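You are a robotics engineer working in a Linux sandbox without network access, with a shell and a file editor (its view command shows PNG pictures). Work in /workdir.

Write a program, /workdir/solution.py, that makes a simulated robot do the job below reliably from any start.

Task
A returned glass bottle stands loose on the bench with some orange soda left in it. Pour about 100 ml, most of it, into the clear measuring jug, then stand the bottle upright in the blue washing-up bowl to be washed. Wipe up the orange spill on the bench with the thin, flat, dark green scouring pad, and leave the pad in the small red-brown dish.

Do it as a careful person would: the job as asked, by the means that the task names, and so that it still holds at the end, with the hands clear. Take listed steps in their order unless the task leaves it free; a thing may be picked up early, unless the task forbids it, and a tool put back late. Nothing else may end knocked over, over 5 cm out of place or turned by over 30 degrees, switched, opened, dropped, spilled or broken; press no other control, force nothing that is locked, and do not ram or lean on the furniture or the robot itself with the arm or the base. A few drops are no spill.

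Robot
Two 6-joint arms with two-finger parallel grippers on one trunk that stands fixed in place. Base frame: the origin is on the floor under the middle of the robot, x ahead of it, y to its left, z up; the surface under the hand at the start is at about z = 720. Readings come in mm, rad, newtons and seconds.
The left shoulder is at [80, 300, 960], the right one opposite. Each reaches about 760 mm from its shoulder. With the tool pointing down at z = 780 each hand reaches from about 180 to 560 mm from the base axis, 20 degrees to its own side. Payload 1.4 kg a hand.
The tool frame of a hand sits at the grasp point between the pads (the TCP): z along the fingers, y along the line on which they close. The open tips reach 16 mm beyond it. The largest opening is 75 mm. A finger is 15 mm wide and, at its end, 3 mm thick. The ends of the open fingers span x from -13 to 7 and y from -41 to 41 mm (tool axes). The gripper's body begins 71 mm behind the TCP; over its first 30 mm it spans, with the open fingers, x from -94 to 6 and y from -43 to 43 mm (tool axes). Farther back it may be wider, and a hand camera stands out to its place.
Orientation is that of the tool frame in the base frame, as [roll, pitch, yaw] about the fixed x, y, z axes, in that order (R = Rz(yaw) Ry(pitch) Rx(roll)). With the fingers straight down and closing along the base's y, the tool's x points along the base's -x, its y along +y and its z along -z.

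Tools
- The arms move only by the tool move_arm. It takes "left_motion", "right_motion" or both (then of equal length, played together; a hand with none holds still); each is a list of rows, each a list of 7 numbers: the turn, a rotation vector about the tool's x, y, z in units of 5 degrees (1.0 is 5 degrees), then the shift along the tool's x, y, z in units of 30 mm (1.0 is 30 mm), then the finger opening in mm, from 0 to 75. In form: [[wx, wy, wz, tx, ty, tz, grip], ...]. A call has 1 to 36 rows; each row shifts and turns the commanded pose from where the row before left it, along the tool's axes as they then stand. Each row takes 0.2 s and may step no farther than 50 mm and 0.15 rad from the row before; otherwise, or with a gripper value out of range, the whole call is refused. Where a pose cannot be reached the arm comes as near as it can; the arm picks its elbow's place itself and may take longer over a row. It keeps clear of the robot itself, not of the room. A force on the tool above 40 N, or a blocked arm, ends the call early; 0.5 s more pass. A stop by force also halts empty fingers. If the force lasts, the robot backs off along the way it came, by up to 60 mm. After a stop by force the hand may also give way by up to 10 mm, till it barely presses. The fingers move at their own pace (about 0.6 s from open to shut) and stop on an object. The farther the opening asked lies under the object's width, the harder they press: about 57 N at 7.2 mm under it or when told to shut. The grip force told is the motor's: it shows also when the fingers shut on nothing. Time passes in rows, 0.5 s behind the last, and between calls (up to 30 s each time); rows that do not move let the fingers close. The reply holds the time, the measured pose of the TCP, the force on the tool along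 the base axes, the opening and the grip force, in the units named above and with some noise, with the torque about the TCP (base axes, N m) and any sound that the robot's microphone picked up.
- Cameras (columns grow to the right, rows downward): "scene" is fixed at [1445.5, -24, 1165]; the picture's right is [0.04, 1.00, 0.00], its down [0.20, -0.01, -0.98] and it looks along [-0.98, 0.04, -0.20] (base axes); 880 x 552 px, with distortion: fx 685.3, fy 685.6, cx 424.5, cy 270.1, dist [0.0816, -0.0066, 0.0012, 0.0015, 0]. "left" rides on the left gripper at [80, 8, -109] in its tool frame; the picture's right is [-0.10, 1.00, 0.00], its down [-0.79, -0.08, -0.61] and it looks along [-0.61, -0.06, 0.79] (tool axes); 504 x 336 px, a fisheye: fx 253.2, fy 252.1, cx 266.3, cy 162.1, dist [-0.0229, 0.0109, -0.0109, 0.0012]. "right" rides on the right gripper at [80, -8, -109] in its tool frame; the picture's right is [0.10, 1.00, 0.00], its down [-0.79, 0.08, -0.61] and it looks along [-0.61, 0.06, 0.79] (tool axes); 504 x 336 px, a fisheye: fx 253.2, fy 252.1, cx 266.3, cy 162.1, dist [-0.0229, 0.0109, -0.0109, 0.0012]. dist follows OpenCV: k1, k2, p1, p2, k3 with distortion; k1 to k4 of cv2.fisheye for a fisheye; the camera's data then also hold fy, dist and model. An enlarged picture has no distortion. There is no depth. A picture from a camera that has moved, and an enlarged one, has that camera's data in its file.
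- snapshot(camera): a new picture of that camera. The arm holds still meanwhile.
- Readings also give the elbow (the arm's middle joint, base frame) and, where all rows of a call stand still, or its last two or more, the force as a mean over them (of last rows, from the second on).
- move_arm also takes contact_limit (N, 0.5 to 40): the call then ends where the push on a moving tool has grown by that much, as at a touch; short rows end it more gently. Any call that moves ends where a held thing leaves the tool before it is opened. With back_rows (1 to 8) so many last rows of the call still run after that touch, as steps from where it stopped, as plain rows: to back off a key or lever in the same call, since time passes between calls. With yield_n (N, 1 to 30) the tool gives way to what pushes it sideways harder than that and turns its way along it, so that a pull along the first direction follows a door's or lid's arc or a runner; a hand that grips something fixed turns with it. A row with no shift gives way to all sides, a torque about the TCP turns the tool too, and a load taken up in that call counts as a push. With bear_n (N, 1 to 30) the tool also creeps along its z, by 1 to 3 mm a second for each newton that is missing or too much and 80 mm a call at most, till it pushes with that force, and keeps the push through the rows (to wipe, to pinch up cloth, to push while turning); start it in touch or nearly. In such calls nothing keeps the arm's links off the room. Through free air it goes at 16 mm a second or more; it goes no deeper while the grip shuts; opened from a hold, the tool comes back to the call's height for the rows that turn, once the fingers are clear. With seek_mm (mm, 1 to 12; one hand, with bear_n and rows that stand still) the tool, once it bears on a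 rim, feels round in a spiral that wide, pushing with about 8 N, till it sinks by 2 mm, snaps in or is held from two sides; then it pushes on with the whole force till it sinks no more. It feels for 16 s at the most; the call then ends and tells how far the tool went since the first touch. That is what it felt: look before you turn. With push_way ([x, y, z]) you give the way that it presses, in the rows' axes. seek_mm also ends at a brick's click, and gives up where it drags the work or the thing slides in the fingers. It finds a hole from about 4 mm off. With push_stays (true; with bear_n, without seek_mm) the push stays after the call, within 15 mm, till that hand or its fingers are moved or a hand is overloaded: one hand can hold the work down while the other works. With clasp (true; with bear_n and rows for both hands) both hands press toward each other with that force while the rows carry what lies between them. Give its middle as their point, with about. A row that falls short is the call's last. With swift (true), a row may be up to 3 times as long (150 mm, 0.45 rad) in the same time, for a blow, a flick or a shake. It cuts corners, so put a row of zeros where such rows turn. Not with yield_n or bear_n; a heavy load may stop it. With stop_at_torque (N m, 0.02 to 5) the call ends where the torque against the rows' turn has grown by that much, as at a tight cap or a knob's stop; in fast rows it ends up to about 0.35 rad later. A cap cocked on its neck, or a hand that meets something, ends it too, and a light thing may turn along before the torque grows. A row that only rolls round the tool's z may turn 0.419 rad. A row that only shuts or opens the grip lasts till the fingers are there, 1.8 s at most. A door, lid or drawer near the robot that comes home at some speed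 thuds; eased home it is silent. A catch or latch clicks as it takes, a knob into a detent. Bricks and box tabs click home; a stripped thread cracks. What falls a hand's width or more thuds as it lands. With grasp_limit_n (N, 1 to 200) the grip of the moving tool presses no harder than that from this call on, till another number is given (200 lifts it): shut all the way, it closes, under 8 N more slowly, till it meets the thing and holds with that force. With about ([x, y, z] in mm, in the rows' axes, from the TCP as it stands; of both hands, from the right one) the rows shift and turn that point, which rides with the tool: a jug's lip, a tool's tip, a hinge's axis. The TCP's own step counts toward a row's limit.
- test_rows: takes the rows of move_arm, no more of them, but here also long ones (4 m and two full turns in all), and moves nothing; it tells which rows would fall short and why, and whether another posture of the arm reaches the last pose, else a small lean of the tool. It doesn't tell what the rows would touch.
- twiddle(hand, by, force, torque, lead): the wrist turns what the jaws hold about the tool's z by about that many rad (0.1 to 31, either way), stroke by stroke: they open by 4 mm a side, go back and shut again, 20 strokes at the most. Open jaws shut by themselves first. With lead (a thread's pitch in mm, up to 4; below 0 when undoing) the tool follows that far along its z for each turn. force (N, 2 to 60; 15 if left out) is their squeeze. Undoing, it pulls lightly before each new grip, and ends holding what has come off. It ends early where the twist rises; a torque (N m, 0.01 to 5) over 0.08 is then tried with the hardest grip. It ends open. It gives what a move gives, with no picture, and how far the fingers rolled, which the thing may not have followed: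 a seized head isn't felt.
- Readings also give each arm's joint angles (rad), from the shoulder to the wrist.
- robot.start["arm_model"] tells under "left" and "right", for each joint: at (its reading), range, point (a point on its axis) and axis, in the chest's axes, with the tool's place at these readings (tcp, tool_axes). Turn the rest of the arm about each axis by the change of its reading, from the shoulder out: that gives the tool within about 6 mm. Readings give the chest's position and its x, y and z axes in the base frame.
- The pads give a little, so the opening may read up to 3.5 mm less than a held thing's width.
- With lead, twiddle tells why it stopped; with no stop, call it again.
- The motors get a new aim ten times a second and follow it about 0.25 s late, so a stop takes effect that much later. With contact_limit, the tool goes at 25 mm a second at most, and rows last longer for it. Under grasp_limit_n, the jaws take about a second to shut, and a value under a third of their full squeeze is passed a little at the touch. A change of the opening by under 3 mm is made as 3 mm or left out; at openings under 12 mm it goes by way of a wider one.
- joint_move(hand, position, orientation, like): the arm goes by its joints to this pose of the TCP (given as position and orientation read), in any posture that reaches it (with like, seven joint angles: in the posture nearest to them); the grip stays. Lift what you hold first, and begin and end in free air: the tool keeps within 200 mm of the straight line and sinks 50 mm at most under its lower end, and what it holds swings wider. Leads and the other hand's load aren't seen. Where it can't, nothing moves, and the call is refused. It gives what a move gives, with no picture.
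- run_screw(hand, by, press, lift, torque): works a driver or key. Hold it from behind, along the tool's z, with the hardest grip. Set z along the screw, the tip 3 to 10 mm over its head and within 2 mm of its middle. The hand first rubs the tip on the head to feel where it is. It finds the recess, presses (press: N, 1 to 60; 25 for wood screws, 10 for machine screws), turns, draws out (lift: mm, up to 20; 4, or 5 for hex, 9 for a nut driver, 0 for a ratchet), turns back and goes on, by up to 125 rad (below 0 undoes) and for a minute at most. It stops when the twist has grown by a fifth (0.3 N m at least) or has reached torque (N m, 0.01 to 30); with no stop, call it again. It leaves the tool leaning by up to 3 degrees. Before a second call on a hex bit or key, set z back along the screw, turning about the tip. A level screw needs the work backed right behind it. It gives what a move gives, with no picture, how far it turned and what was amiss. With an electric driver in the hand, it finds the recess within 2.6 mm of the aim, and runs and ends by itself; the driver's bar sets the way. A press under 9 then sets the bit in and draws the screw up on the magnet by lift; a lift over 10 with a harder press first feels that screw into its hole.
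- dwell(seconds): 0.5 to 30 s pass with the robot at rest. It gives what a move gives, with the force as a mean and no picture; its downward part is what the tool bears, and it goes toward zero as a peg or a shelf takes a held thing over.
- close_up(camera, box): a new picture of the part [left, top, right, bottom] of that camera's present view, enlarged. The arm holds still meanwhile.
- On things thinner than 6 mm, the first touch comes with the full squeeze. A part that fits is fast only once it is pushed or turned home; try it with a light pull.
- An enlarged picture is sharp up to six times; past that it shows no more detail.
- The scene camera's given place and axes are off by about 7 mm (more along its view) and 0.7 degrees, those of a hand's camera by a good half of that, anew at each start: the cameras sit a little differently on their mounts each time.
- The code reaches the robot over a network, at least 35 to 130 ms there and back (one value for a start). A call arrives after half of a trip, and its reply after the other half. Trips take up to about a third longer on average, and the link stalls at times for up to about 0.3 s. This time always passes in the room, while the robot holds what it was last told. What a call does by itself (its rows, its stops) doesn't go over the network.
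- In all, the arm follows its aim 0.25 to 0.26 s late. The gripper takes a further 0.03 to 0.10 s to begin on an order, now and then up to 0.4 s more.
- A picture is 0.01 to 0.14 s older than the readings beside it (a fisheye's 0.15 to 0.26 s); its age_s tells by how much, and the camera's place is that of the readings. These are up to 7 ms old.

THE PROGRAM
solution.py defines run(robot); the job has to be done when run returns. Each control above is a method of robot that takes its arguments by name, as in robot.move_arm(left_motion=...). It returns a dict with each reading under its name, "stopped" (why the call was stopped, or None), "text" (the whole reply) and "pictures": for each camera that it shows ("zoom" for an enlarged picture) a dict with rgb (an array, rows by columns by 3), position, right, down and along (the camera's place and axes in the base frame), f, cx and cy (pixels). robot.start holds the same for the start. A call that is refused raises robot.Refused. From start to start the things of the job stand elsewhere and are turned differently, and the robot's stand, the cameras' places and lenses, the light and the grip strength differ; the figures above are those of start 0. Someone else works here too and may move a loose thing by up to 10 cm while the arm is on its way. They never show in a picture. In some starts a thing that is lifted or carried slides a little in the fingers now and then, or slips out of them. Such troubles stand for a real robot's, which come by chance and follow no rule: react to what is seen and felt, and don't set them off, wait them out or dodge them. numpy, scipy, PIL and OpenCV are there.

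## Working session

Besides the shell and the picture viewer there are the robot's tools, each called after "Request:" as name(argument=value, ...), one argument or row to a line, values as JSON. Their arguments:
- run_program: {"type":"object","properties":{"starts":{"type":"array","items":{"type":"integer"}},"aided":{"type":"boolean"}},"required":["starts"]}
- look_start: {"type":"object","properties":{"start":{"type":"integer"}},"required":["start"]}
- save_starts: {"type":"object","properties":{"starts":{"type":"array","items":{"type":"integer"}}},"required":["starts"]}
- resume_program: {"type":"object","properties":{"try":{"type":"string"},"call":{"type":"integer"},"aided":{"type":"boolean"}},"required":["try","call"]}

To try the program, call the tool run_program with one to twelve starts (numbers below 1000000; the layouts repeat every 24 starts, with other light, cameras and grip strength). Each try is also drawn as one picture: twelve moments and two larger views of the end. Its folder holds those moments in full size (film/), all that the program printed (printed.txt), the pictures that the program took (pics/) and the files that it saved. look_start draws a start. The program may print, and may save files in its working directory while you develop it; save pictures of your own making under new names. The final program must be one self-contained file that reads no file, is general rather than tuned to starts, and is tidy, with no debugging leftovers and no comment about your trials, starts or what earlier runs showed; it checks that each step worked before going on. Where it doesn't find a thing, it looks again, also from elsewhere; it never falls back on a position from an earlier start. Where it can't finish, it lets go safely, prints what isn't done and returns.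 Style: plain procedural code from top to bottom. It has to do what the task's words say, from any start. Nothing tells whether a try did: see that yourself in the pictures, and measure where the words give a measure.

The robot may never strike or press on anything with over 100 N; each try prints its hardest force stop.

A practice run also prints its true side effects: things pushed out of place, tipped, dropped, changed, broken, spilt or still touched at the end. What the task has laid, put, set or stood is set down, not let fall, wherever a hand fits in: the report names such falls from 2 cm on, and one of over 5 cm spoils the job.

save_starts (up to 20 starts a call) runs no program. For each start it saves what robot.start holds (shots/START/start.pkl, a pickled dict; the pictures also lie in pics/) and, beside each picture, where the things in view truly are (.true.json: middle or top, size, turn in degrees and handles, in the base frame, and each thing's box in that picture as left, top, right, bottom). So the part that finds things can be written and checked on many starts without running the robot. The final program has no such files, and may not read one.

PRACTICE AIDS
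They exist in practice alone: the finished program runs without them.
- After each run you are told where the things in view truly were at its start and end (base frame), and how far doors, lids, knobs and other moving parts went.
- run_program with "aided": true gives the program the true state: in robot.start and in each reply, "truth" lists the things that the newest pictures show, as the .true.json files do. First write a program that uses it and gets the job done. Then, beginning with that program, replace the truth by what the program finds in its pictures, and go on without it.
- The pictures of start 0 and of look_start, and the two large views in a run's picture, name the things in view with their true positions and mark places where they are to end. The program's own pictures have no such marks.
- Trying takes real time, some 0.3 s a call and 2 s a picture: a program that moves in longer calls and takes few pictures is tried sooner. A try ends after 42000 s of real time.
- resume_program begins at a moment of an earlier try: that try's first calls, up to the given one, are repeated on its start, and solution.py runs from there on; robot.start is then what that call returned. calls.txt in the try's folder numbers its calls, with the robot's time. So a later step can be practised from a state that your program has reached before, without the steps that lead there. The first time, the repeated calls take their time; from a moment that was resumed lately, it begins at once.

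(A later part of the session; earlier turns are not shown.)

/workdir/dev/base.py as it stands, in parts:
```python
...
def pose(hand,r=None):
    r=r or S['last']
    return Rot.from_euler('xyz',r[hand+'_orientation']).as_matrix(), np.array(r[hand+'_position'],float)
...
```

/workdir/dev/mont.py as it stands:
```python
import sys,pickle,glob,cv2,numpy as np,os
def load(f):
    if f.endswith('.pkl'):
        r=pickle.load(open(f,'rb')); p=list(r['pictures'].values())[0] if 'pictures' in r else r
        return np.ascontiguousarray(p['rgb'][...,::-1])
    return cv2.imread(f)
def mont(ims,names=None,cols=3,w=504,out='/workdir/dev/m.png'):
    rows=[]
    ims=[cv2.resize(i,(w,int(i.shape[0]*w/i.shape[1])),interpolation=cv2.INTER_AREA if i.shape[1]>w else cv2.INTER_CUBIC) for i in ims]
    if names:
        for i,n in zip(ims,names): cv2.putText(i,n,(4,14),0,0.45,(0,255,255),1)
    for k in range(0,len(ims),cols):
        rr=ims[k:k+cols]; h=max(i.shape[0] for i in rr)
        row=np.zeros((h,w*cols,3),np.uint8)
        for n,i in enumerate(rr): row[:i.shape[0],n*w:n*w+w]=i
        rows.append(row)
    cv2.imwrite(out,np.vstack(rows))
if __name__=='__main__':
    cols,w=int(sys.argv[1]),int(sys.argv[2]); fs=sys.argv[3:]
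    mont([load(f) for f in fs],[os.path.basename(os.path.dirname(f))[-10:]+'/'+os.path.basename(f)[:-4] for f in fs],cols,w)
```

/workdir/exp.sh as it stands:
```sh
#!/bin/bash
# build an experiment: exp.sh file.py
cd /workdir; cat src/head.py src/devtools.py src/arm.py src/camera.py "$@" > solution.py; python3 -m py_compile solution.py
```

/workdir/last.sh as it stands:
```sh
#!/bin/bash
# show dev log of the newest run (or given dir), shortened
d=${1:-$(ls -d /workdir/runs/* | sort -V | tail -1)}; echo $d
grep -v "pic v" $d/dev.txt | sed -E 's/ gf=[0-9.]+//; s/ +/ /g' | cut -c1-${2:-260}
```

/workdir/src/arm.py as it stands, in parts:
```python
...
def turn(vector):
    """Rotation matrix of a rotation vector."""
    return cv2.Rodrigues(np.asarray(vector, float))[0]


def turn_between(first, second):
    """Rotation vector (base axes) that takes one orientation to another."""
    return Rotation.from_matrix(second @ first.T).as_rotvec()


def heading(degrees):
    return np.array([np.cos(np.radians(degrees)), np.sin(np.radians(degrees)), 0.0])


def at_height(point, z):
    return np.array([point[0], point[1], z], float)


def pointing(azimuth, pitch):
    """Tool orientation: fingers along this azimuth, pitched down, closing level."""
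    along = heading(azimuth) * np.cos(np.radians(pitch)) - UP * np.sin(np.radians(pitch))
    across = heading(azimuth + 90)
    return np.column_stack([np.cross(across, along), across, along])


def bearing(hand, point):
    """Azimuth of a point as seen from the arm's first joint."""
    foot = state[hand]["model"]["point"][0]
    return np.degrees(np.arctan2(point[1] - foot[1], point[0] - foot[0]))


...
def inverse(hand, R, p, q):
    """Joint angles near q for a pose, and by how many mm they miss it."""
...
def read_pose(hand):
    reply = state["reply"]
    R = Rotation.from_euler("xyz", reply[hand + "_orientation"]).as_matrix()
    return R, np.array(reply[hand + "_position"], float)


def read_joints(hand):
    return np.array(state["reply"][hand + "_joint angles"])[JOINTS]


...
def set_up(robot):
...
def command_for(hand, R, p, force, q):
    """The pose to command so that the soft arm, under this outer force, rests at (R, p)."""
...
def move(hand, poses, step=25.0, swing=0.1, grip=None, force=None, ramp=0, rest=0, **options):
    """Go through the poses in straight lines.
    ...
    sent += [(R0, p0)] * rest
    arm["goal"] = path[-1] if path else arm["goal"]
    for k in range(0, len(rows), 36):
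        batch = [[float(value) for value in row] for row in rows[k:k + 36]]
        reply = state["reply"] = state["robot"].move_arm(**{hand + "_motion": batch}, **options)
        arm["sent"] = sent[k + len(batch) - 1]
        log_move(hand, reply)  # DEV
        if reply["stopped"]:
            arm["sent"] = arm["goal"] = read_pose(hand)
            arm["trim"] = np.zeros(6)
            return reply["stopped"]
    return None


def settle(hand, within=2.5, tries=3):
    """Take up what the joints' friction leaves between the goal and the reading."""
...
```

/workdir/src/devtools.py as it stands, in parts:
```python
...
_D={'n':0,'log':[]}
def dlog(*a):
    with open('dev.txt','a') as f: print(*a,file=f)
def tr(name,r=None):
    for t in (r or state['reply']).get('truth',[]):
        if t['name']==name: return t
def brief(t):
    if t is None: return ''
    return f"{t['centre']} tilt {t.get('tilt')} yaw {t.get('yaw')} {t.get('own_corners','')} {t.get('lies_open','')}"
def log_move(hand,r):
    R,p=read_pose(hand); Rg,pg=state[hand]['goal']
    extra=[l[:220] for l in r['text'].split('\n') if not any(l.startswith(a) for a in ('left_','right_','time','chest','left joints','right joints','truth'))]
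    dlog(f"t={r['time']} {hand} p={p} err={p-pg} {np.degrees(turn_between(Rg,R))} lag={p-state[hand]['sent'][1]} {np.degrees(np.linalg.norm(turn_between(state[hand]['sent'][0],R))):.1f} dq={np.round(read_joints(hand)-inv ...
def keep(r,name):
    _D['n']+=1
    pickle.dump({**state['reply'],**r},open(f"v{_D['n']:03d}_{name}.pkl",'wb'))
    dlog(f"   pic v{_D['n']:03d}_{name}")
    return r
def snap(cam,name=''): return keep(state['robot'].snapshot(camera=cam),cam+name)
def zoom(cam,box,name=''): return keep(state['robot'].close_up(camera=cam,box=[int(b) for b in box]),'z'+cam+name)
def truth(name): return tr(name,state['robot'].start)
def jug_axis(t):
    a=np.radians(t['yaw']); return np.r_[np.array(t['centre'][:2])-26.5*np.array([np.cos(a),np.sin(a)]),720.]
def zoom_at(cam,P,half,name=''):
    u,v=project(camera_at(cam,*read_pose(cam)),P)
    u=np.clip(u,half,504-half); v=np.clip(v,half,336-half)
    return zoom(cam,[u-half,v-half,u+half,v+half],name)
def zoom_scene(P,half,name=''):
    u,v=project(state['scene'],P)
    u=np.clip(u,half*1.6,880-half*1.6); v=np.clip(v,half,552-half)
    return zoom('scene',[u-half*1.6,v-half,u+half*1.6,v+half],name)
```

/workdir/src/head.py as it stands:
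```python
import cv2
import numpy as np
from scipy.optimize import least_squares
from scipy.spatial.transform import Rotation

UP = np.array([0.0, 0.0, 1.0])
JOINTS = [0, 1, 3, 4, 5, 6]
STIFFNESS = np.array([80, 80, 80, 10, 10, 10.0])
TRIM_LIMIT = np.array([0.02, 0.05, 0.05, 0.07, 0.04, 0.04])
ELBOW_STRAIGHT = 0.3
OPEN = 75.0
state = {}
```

```bash
cd /workdir
python3 - <<'E'
s=open('src/arm.py').read()
s=s.replace('''            arm["sent"] = arm["goal"] = read_pose(hand)
            arm["trim"] = np.zeros(6)
''','''            arm["goal"], arm["trim"] = read_pose(hand), np.zeros(6)
            arm["sent"] = command_for(hand, *arm["goal"], np.minimum(arm["force"], 0), read_joints(hand))[:2]
''')
open('src/arm.py','w').write(s)
s=open('src/devtools.py').read()
a=s.index('    dlog(f"t={r'); b=s.index('def keep')
s=s[:a]+'''    dq=read_joints(hand)-inverse(hand,*state[hand]['sent'],read_joints(hand))[0]
    f=lambda v,n=0:' '.join(f'{x:.{n}f}' for x in v)
    extra=[e for e in extra if not e.startswith('stops so far')]
    dlog(f"t={r['time']} {hand[0]} p={f(p)} err={f(p-pg)} / {f(np.degrees(turn_between(Rg,R)),1)} j4={dq[3]:.3f} q3={read_joints(hand)[2]:.2f} F={f(r[hand+'_ft_force'])} w={r[hand+'_grip_width']}",extra or '',brief(tr(_D.get('watch','spare bottle'),r)))
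'''+s[b:]
open('src/devtools.py','w').write(s)
E
cat > dev/e4.py <<'E'
def run(robot):
    import time
    set_up(robot); state['scene']=robot.start['pictures']['scene']
    b=np.array(truth('spare bottle')['centre']); j=jug_axis(truth('measuring jug'))
    az=bearing('left',b); phi=22; hg=92
    G=at_height(b,720+hg); R=pointing(az,phi)
    zoom_scene(at_height(b,834),85,'_before')
    move('left',[(pointing(0,90),np.array([380,300,950.])),(pointing(az,40),G-70*heading(az)+120*UP),(pointing(az,25),G-55*heading(az)+50*UP)])
    move('left',[(R,G)],step=12); settle('left')
    move('left',[],grip=0,rest=4)
    snap('left','_before'); zoom('left',[140,0,340,200],'_before')
    move('left',[(R,G+100*UP),(pointing(az,30),G+190*UP)],step=15,force=[0,0,-5.4],ramp=5)
    a2=45; O=j-170*heading(a2)+50*UP
    move('right',[(pointing(0,90),np.array([400,-300,920.])),(pointing(a2,45),O+100*UP),(pointing(a2,42),O)]); settle('right')
    snap('right','_before'); zoom_at('right',j+15*UP,55,'_before')
    pa=0; h=228-hg
    def pour(th,mouth):
        T=turn(heading(pa)*np.radians(th)); return T@pointing(pa,phi), mouth-h*T@UP
    M=j+232*UP
    R1,p1=pour(80,M)
    move('left',[(pour(30,M)[0],at_height(p1-110*heading(0),1010)),(pour(65,M)[0],at_height(p1-50*heading(0),980)),(pour(76,M)[0],at_height(p1,945)),(R1,p1)],step=15,swing=0.06); settle('left')
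    snap('right','_80'); snap('left','_80'); zoom_scene(j+130*UP,120,'_80')
    for th in range(81,100):
        R,p=state['left']['goal']; ax=p+R@[-43,0,0]; T=turn(R[:,2]*np.radians(1))
        move('left',[(T@R,ax+T@(p-ax))],rest=4)
        dlog('th',th,time.time()%10000)
        snap('left',f'_{th}'); zoom_at('right',j+15*UP,55,f'_{th}')
        if th%4==0: zoom_scene(j+130*UP,120,f'_{th}')
    move('left',[(R1,p1)],swing=0.06)
    move('left',[(pour(65,M)[0],at_height(p1-50*heading(0),980)),(pour(30,M)[0],at_height(p1-110*heading(0),1010)),(pointing(az,phi),G+150*UP)],step=15,swing=0.06,force=[0,0,-4.4],rest=10)
    snap('left','_after'); zoom('left',[140,0,340,200],'_after'); zoom_at('right',j+15*UP,55,'_after')
    zoom_scene(at_height(b,834+150),85,'_after'); zoom_scene(j+60*UP,70,'_after')
E
./exp.sh dev/e4.py
```

```text
(no output)
```

Request:
run_program(
  starts=[21],
  aided=true,
)

```text
start 21: the program ran to its end; ended at 72 s after 86 calls; force stops 0; side effects: loose bottle is still touched; picture: runs/013_start21/film.png
truly, at the start (base frame, mm): spare bottle middle [424.0, 119.0, 834.0], turned 91.0 degrees; measuring jug middle [710.0, -3.0, 792.0], turned -45.0 degrees; washing up bowl middle [806.0, 240.0, 795.0], turned -45.0 degrees; scouring pad middle [689.0, -175.0, 723.0], its own corners [[714.0, -99.0, 723.0], [614.0, -174.0, 723.0], [663.0, -248.0, 725.0], [762.0, -173.0, 723.0]], 100% lying open; soap dish middle [426.0, -258.0, 735.0], turned 109.0 degrees; clean bottle middle [388.0, -455.0, 842.0], turned 83.0 degrees; clean bottle middle [325.0, -489.0, 842.0], turned -36.0 degrees; clean bottle middle [421.0, -518.0, 842.0], turned 111.0 degrees; marble opener middle [258.0, -428.0, 729.0], turned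 -176.0 degrees; clean bottle middle [359.0, -550.0, 842.0], turned -13.0 degrees; clean bottle middle [454.0, -578.0, 842.0], turned 124.0 degrees; clean bottle middle [394.0, -612.0, 842.0], turned -57.0 degrees; clean bottle middle [487.0, -637.0, 842.0], turned 122.0 degrees; clean bottle middle [331.0, -644.0, 842.0], turned -65.0 degrees; clean bottle crate middle [379.0, -658.0, 895.0], turned -61.0 degrees; clean bottle middle [425.0, -672.0, 842.0], turned -14.0 degrees
truly, at the end (base frame, mm): spare bottle middle [430.0, 118.0, 982.0], turned 91.0 degrees; measuring jug middle [710.0, -3.0, 792.0], turned -45.0 degrees; washing up bowl middle [806.0, 240.0, 795.0], turned -45.0 degrees; scouring pad middle [689.0, -175.0, 723.0], its own corners [[714.0, -99.0, 723.0], [614.0, -174.0, 723.0], [663.0, -248.0, 725.0], [762.0, -173.0, 723.0]], 100% lying open; soap dish middle [426.0, -258.0, 735.0], turned 109.0 degrees; clean bottle middle [388.0, -455.0, 842.0], turned 83.0 degrees; clean bottle middle [421.0, -518.0, 842.0], turned 111.0 degrees; marble opener middle [258.0, -428.0, 729.0], turned -176.0 degrees
```

```bash
cd /workdir; ./last.sh | tail -n +6 | cut -c1-150; d=$(ls -d runs/* | tail -1); cd $d; python3 ../../dev/mont.py 6 300 v*zright_8[579].pkl v*zright_9[13579].pkl v*zright_after.pkl  v*zright_before.pkl v*zleft*.pkl v*left_8[579].pkl v*left_9[13579].pkl v*_right_80.pkl v*zscene_{88,92,96}.pkl
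```

```text
t=12.9 l p=428 118 998 err=4 -1 -4 / -0.2 0.2 -0.3 j4=0.084 q3=2.22 F=0 0 -10 w=57.5 [428.0, 119.0, 1018.0] tilt 9 yaw 90.0 
t=17.0 r p=573 -103 778 err=2 1 8 / -0.2 -0.5 0.0 j4=0.015 q3=1.66 F=-4 -2 3 w=75.1 [428.0, 119.0, 1019.0] tilt 9 yaw 90.0 
t=18.0 r p=572 -105 771 err=0 -0 1 / -0.2 -0.2 -0.0 j4=0.015 q3=1.66 F=0 1 2 w=75.1 [428.0, 119.0, 1019.0] tilt 9 yaw 90.0 
t=24.9 l p=693 149 932 err=2 -1 4 / -0.2 0.5 -0.9 j4=0.103 q3=1.18 F=-10 4 -2 w=57.5 [696.0, 123.0, 928.0] tilt 81 yaw 160.0 
t=25.9 l p=692 150 929 err=1 0 1 / -0.1 -0.2 0.1 j4=0.100 q3=1.17 F=-5 3 -3 w=57.5 [696.0, 125.0, 925.0] tilt 81 yaw 161.0 
t=27.7 l p=692 150 929 err=1 1 0 / -0.0 -0.7 0.3 j4=0.085 q3=1.17 F=-5 3 -3 w=57.5 [696.0, 125.0, 925.0] tilt 82 yaw 163.0 
th 81 5921.512130737305
t=29.5 l p=692 150 930 err=1 1 0 / 0.1 -0.6 0.3 j4=0.083 q3=1.17 F=-8 4 -2 w=57.5 [696.0, 125.0, 925.0] tilt 83 yaw 165.0 
th 82 5950.0750207901
t=31.3 l p=692 151 931 err=1 1 -0 / -0.2 -0.8 0.4 j4=0.085 q3=1.17 F=-4 2 -4 w=57.5 [696.0, 126.0, 925.0] tilt 84 yaw 166.0 
th 83 5974.015006065369
t=33.1 l p=692 151 932 err=1 1 0 / 0.1 -0.8 0.4 j4=0.083 q3=1.17 F=-3 2 -4 w=57.5 [696.0, 126.0, 926.0] tilt 85 yaw 168.0 
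th 84 6005.8833203315735
t=35.0 l p=692 151 933 err=0 1 1 / 0.0 -0.9 0.5 j4=0.081 q3=1.17 F=-4 2 -4 w=57.5 [696.0, 126.0, 926.0] tilt 86 yaw 170.0 
th 85 6036.713843345642
t=36.8 l p=692 151 933 err=0 0 0 / -0.3 -0.9 0.4 j4=0.083 q3=1.17 F=-0 1 -5 w=57.5 [696.0, 126.0, 926.0] tilt 86 yaw 171.0 
th 86 6060.095306634903
t=38.5 l p=692 152 934 err=0 1 1 / -0.1 -1.0 0.7 j4=0.078 q3=1.17 F=-3 1 -4 w=57.5 [696.0, 127.0, 928.0] tilt 88 yaw 173.0 
th 87 6093.794755935669
t=40.3 l p=692 151 935 err=0 1 1 / -0.3 -1.1 0.7 j4=0.078 q3=1.17 F=-2 1 -5 w=57.5 [696.0, 127.0, 928.0] tilt 88 yaw 175.0 
th 88 6128.881166934967
t=42.2 l p=691 152 936 err=-0 1 1 / -0.2 -1.1 0.7 j4=0.078 q3=1.17 F=-0 1 -5 w=57.5 [696.0, 127.0, 928.0] tilt 89 yaw 177.0 
th 89 6172.938130378723
t=44.0 l p=691 152 937 err=-0 1 1 / -0.1 -1.0 0.6 j4=0.079 q3=1.17 F=-1 0 -4 w=57.5 [696.0, 127.0, 928.0] tilt 90 yaw 179.0 
th 90 6222.189945697784
t=45.8 l p=692 152 937 err=-0 2 1 / -0.3 -1.1 0.7 j4=0.080 q3=1.17 F=-3 2 -4 w=57.5 [696.0, 127.0, 929.0] tilt 91 yaw -179.0 
th 91 6272.5071840286255
t=47.5 l p=691 151 938 err=-0 1 1 / 0.2 -0.9 0.7 j4=0.079 q3=1.17 F=-3 1 -3 w=57.5 [696.0, 127.0, 929.0] tilt 92 yaw -176.0 
th 92 6321.468777894974
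t=49.4 l p=692 152 939 err=-0 2 1 / 0.1 -0.9 0.7 j4=0.079 q3=1.17 F=-3 1 -4 w=57.5 [696.0, 126.0, 930.0] tilt 93 yaw -174.0 
th 93 6375.89626955986
t=51.2 l p=692 152 940 err=0 2 1 / 0.1 -1.0 0.8 j4=0.079 q3=1.17 F=-2 1 -4 w=57.5 [696.0, 126.0, 930.0] tilt 94 yaw -172.0 
th 94 6426.266124725342
t=53.0 l p=692 152 941 err=0 2 1 / 0.0 -1.0 0.7 j4=0.079 q3=1.17 F=-3 2 -4 w=57.5 [696.0, 126.0, 930.0] tilt 95 yaw -170.0 
th 95 6474.809289455414
t=54.7 l p=692 152 942 err=0 2 1 / 0.1 -1.0 0.8 j4=0.079 q3=1.17 F=-3 1 -4 w=57.5 [696.0, 126.0, 931.0] tilt 96 yaw -167.0 
th 96 6515.6470811367035
t=56.6 l p=692 151 943 err=0 1 2 / 0.1 -1.0 0.7 j4=0.079 q3=1.17 F=-2 1 -4 w=57.5 [696.0, 126.0, 932.0] tilt 97 yaw -165.0 
th 97 6522.846768379211
t=58.4 l p=692 151 944 err=-0 1 2 / 0.1 -1.1 0.7 j4=0.077 q3=1.17 F=-1 1 -4 w=57.5 [696.0, 126.0, 932.0] tilt 98 yaw -162.0 
th 98 6527.585544347763
t=60.2 l p=693 151 944 err=0 1 2 / -0.2 -1.2 0.8 j4=0.077 q3=1.17 F=-1 1 -5 w=57.5 [696.0, 126.0, 933.0] tilt 98 yaw -160.0 
th 99 6532.998643398285
t=62.4 l p=692 151 932 err=0 1 3 / 0.1 -1.3 0.7 j4=0.071 q3=1.17 F=-6 3 -5 w=57.5 [696.0, 126.0, 927.0] tilt 81 yaw 163.0 
t=70.2 l p=432 118 962 err=8 -1 0 / 1.1 -0.4 0.4 j4=0.110 q3=2.46 F=3 -3 -4 w=57.5 [430.0, 118.0, 982.0] tilt 2 yaw 91.0 
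t=71.2 l p=432 118 962 err=8 -1 0 / 1.1 -0.4 0.4 j4=0.110 q3=2.46 F=4 -2 -3 w=57.5 [430.0, 118.0, 982.0] tilt 2 yaw 91.0 
```

View /workdir/dev/m.png

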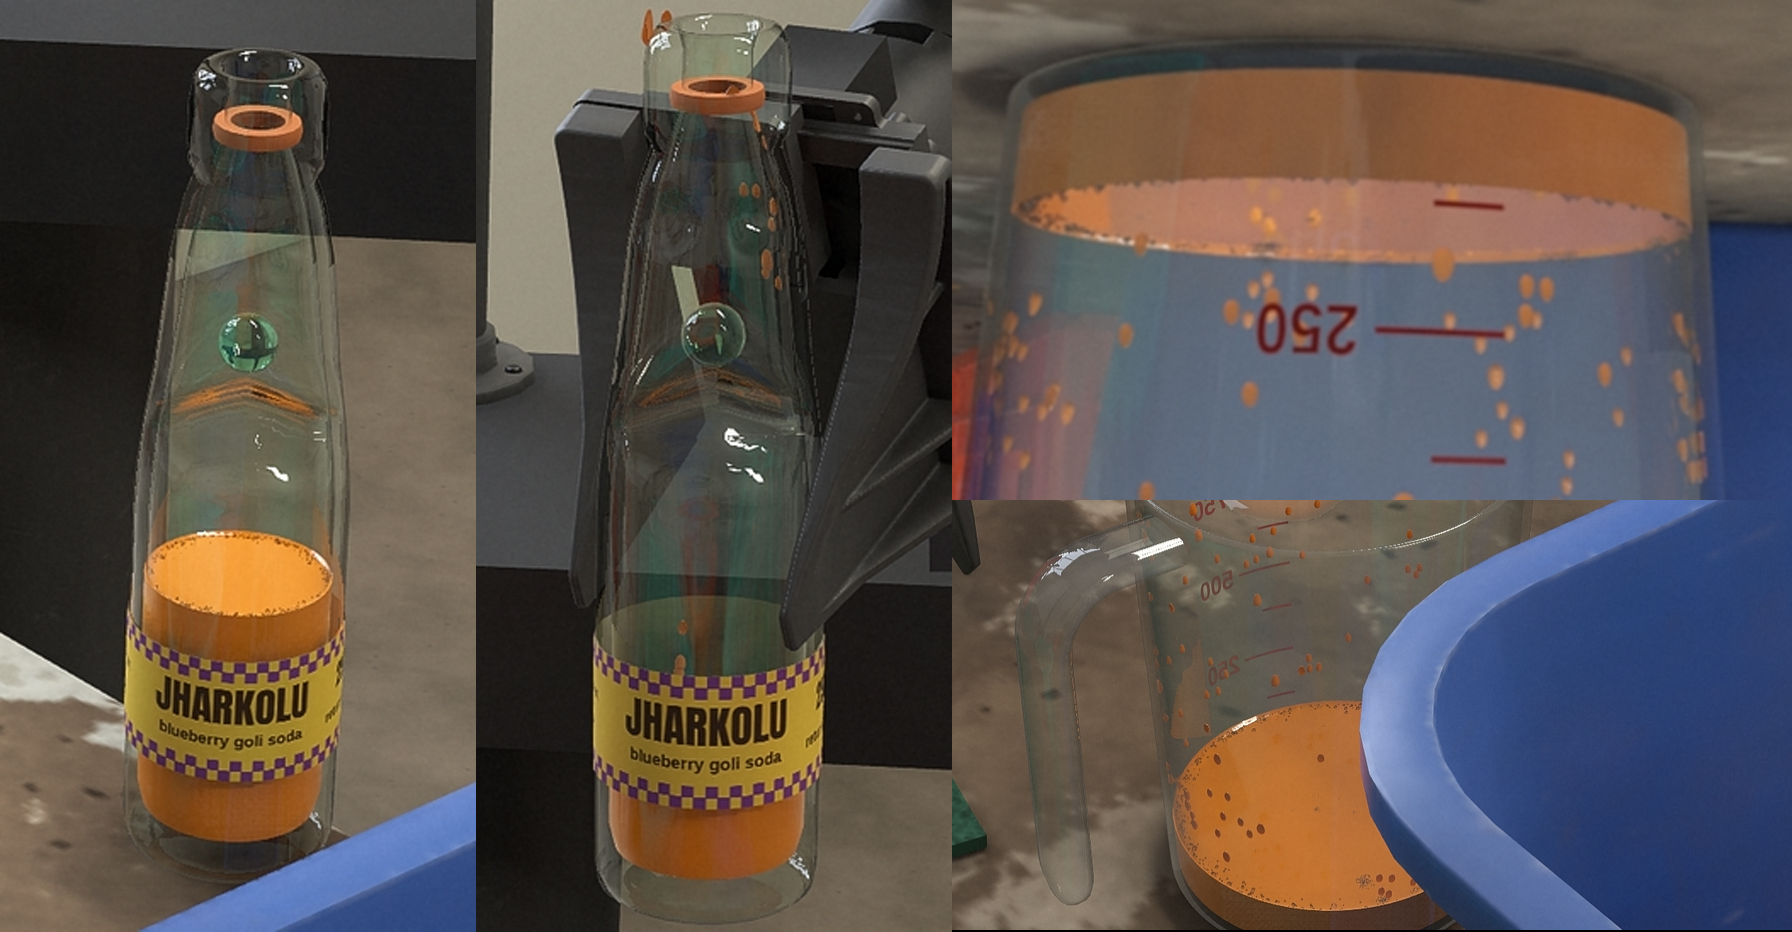

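```bash
cd /workdir
cd runs/013_start21; python3 - <<'E'
import pickle,cv2,numpy as np,glob
def L(n): 
    r=pickle.load(open(glob.glob(n)[0],'rb')); return list(r['pictures'].values())[0]
a=L('v001*')['rgb']; b=L('v054*')['rgb']; c=L('v053*')['rgb']; d=L('v055*')['rgb']
print(a.shape,b.shape,c.shape,d.shape)
A=cv2.resize(a[:,300:580],None,fx=1.7,fy=1.7,interpolation=cv2.INTER_CUBIC); B=cv2.resize(b[:,300:580],None,fx=1.7,fy=1.7,interpolation=cv2.INTER_CUBIC)
C=cv2.resize(c[250:500,20:440],None,fx=2,fy=2,interpolation=cv2.INTER_CUBIC); D=cv2.resize(d[120:550,20:860],(840,430))
H=A.shape[0]; out=np.zeros((H,A.shape[1]*2+840,3),np.uint8); out[:,:A.shape[1]]=A; out[:,A.shape[1]:2*A.shape[1]]=B; out[:500,-840:]=C; out[500:930,-840:]=D
cv2.imwrite('/workdir/dev/m.png',out[...,::-1])
for n in ['v001*','v054*','v053*','v003*']: print({k:v for k,v in L(n).items() if k!='rgb'})
E
```

```text
(548, 880, 3) (548, 880, 3) (504, 504, 3) (548, 880, 3)
{'position': array([1425.3,  132.5, 1309.8]), 'right': array([-0.1327,  0.9912,  0.    ]), 'down': array([ 0.3752,  0.0502, -0.9256]), 'along': array([-0.9174, -0.1229, -0.3785]), 'f': 2393.8, 'cx': 185.5, 'cy': 136.0, 'age_s': 0.031}
{'position': array([1425.3,  132.5, 1309.8]), 'right': array([-0.1327,  0.9912,  0.    ]), 'down': array([ 0.3752,  0.0502, -0.9256]), 'along': array([-0.9174, -0.1229, -0.3785]), 'f': 2393.8, 'cx': 169.7, 'cy': 445.3, 'age_s': 0.025}
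{'position': array([ 479.6, -206.2,  782.2]), 'right': array([-0.7491,  0.6585, -0.0736]), 'down': array([-0.0015,  0.1094,  0.994 ]), 'along': array([ 0.6626,  0.7446, -0.081 ]), 'f': 1102.1, 'cx': 286.3, 'cy': 342.2, 'age_s': 0.222}
{'position': array([311.5, 183.7, 780.3]), 'right': array([0.479 , 0.8735, 0.0872]), 'down': array([-0.2827,  0.0594,  0.9574]), 'along': array([ 0.831 , -0.4832,  0.2753]), 'f': 493.0, 'cx': 327.5, 'cy': 421.7, 'age_s': 0.21}
```

View /workdir/dev/m.png

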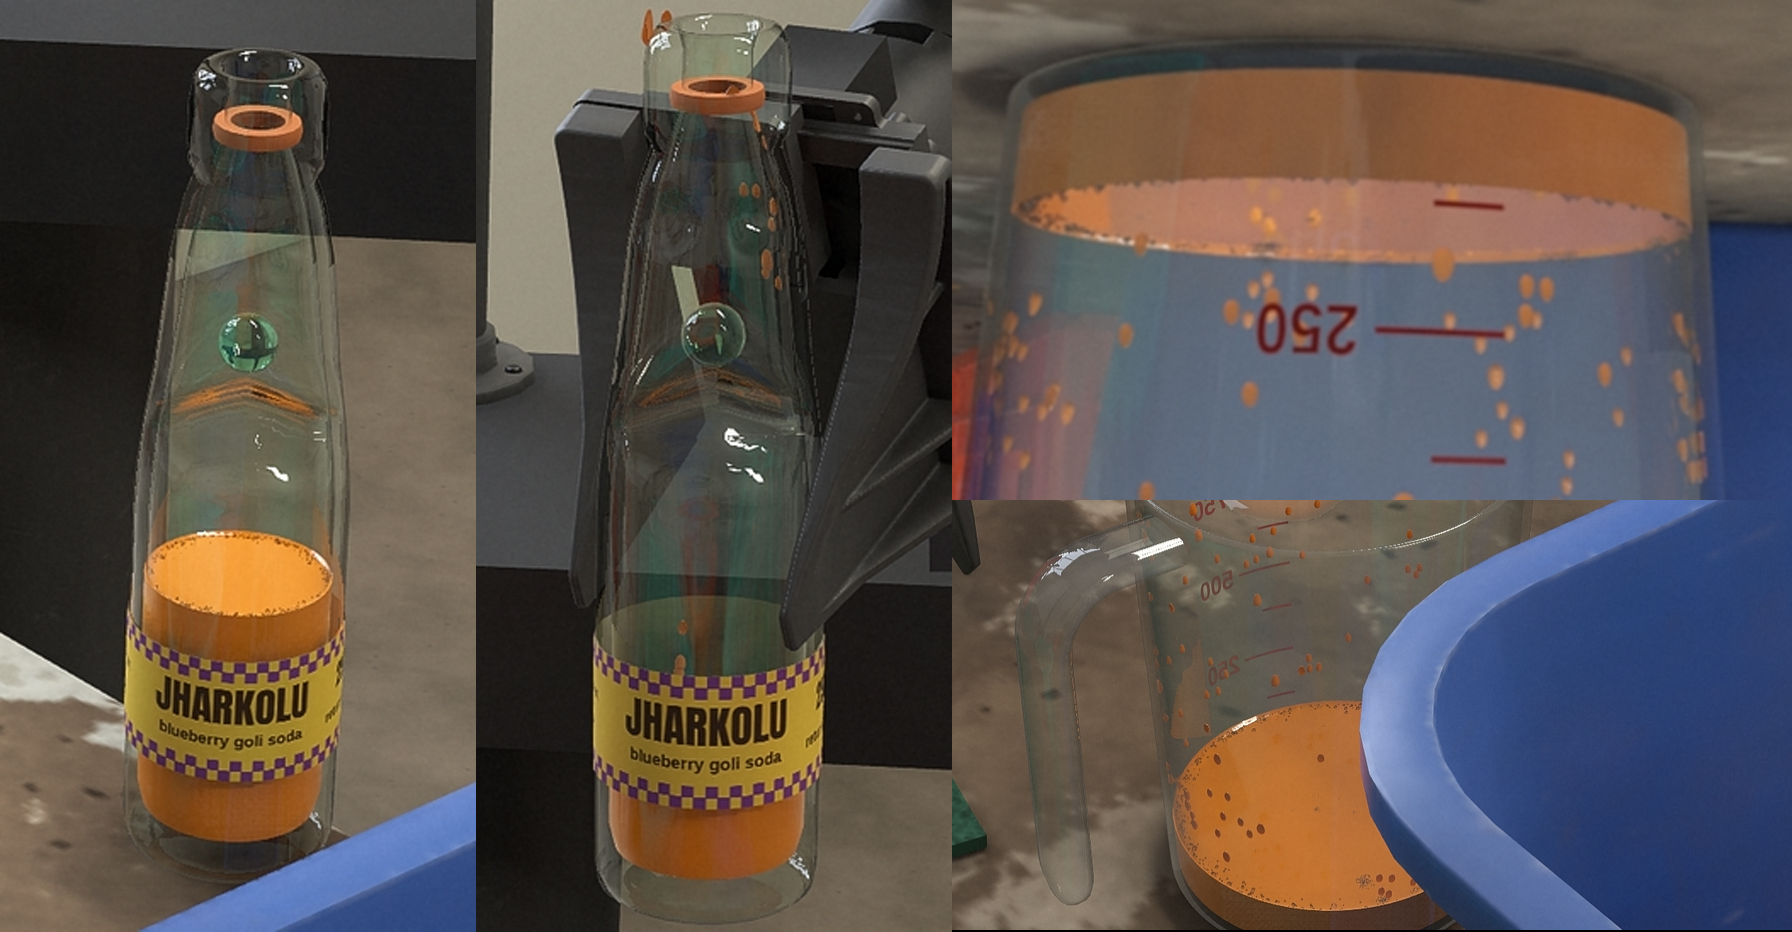

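```bash
cd /workdir
cat > dev/e5.py <<'E'
def run(robot):
    import time
    set_up(robot); state['scene']=robot.start['pictures']['scene']; _D['watch']='scouring pad'
    t=truth('scouring pad'); P=np.array(t['centre']); P[2]=720
    az=30; R=pointing(az,48)
    move('right',[(pointing(0,90),np.array([420,-280,900.])),(R,P+110*UP-60*heading(az))]); snap('right','_over')
    move('right',[(R,P+45*UP-15*heading(az))]); settle('right'); snap('right','_near')
    move('right',[(R,P+18*UP-6*heading(az))],step=6,rest=2)
    move('right',[],force=[0,0,6],ramp=4,rest=2); snap('right','_press'); zoom_scene(P,50,'_press')
    move('right',[],grip=0,rest=5); snap('right','_shut'); zoom_scene(P,50,'_shut')
    move('right',[(R,P+80*UP-40*heading(az))],force=[0,0,0],ramp=3,step=10,rest=2); snap('right','_lift'); zoom_scene(P+50*UP,60,'_lift')
    Q=np.array([480,-160,800.]); 
    move('right',[(pointing(20,88),Q)],rest=3); snap('right','_vert'); zoom_scene(Q-20*UP,60,'_vert')
E
./exp.sh dev/e5.py
```

```text
(no output)
```

Request:
run_program(
  starts=[21],
  aided=true,
)

```text
start 21: the program ran to its end; ended at 23 s after 18 calls; force stops 0; side effects: scouring pad is still touched; picture: runs/014_start21/film.png
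truly, at the start (base frame, mm): spare bottle middle [424.0, 119.0, 834.0], turned 91.0 degrees; measuring jug middle [710.0, -3.0, 792.0], turned -45.0 degrees; washing up bowl middle [806.0, 240.0, 795.0], turned -45.0 degrees; scouring pad middle [689.0, -175.0, 723.0], its own corners [[714.0, -99.0, 723.0], [614.0, -174.0, 723.0], [663.0, -248.0, 725.0], [762.0, -173.0, 723.0]], 100% lying open; soap dish middle [426.0, -258.0, 735.0], turned 109.0 degrees; clean bottle middle [388.0, -455.0, 842.0], turned 83.0 degrees; clean bottle middle [325.0, -489.0, 842.0], turned -36.0 degrees; clean bottle middle [421.0, -518.0, 842.0], turned 111.0 degrees; marble opener middle [258.0, -428.0, 729.0], turned -176.0 degrees; clean bottle middle [359.0, -550.0, 842.0], turned -13.0 degrees; clean bottle middle [454.0, -578.0, 842.0], turned 124.0 degrees; clean bottle middle [394.0, -612.0, 842.0], turned -57.0 degrees; clean bottle middle [487.0, -637.0, 842.0], turned 122.0 degrees; clean bottle middle [331.0, -644.0, 842.0], turned -65.0 degrees; clean bottle crate middle [379.0, -658.0, 895.0], turned -61.0 degrees; clean bottle middle [425.0, -672.0, 842.0], turned -14.0 degrees
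truly, at the end (base frame, mm): spare bottle middle [424.0, 119.0, 834.0], turned 91.0 degrees; measuring jug middle [710.0, -3.0, 792.0], turned -45.0 degrees; washing up bowl middle [806.0, 240.0, 795.0], turned -45.0 degrees; scouring pad middle [477.0, -165.0, 773.0], its own corners [[481.0, -123.0, 729.0], [422.0, -151.0, 797.0], [457.0, -206.0, 794.0], [528.0, -180.0, 734.0]], 47% lying open; soap dish middle [426.0, -258.0, 735.0], turned 109.0 degrees; clean bottle middle [388.0, -455.0, 842.0], turned 83.0 degrees; marble opener middle [258.0, -428.0, 729.0], turned -176.0 degrees; clean bottle middle [421.0, -518.0, 842.0], turned 111.0 degrees; clean bottle middle [325.0, -489.0, 842.0], turned -36.0 degrees; clean bottle middle [359.0, -550.0, 842.0], turned -13.0 degrees; clean bottle middle [454.0, -578.0, 842.0], turned 124.0 degrees
```

```bash
cd /workdir; ./last.sh; d=$(ls -d runs/* | tail -1); cd $d; python3 ../../dev/mont.py 4 450 v*.pkl
```

```text
/workdir/runs/014_start21
t=3.0 r p=636 -208 833 err=-1 -2 3 / -0.3 0.2 -0.7 j4=0.005 q3=1.25 F=-7 -1 1 w=75.1 [689.0, -175.0, 723.0] tilt None yaw None [[714.0, -99.0, 723.0], [614.0, -174.0, 723.0], [663.0, -248.0, 725.0], [762.0, -173.0, 723.0]] 1.0
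t=4.5 r p=678 -184 772 err=2 -1 7 / 0.1 -1.0 0.3 j4=-0.011 q3=0.94 F=-15 -1 3 w=75.1 [689.0, -175.0, 723.0] tilt None yaw None [[714.0, -99.0, 723.0], [614.0, -174.0, 723.0], [663.0, -248.0, 725.0], [762.0, -173.0, 723.0]] 1.0
t=5.5 r p=675 -182 765 err=-1 0 -0 / 0.0 0.2 0.0 j4=-0.010 q3=0.92 F=-7 -1 2 w=75.1 [689.0, -175.0, 723.0] tilt None yaw None [[714.0, -99.0, 723.0], [614.0, -174.0, 723.0], [663.0, -248.0, 725.0], [762.0, -173.0, 723.0]] 1.0
t=7.6 r p=689 -178 750 err=5 0 12 / 0.3 -1.4 0.1 j4=-0.020 q3=0.82 F=-8 -2 4 w=75.1 [699.0, -173.0, 723.0] tilt None yaw None [[720.0, -96.0, 723.0], [625.0, -176.0, 723.0], [678.0, -247.0, 725.0], [772.0, -168.0, 723.0]] 1.0
t=9.4 r p=690 -176 746 err=7 2 8 / -0.3 -1.5 -0.3 j4=-0.089 q3=0.81 F=6 1 8 w=74.8 [701.0, -173.0, 723.0] tilt None yaw None [[722.0, -96.0, 723.0], [628.0, -177.0, 723.0], [682.0, -247.0, 725.0], [773.0, -168.0, 723.0]] 1.0
t=16.0 r p=692 -177 746 err=8 1 8 / -0.1 -1.9 -0.4 j4=-0.103 q3=0.81 F=2 1 8 w=7.8 [703.0, -176.0, 727.0] tilt None yaw None [[713.0, -117.0, 723.0], [640.0, -178.0, 723.0], [685.0, -223.0, 730.0], [768.0, -176.0, 723.0]] 0.59
t=19.4 r p=650 -193 783 err=-4 2 -17 / -0.4 1.8 -0.7 j4=-0.005 q3=1.12 F=7 1 -2 w=7.8 [659.0, -187.0, 756.0] tilt None yaw None [[674.0, -132.0, 737.0], [599.0, -184.0, 747.0], [639.0, -233.0, 755.0], [722.0, -189.0, 745.0]] 0.57
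t=22.4 r p=476 -159 796 err=-4 1 -4 / -0.1 0.9 0.2 j4=-0.008 q3=1.14 F=-1 -1 -1 w=7.5 [477.0, -165.0, 773.0] tilt None yaw None [[481.0, -123.0, 729.0], [422.0, -151.0, 797.0], [457.0, -206.0, 794.0], [528.0, -180.0, 735.0]] 0.46
```

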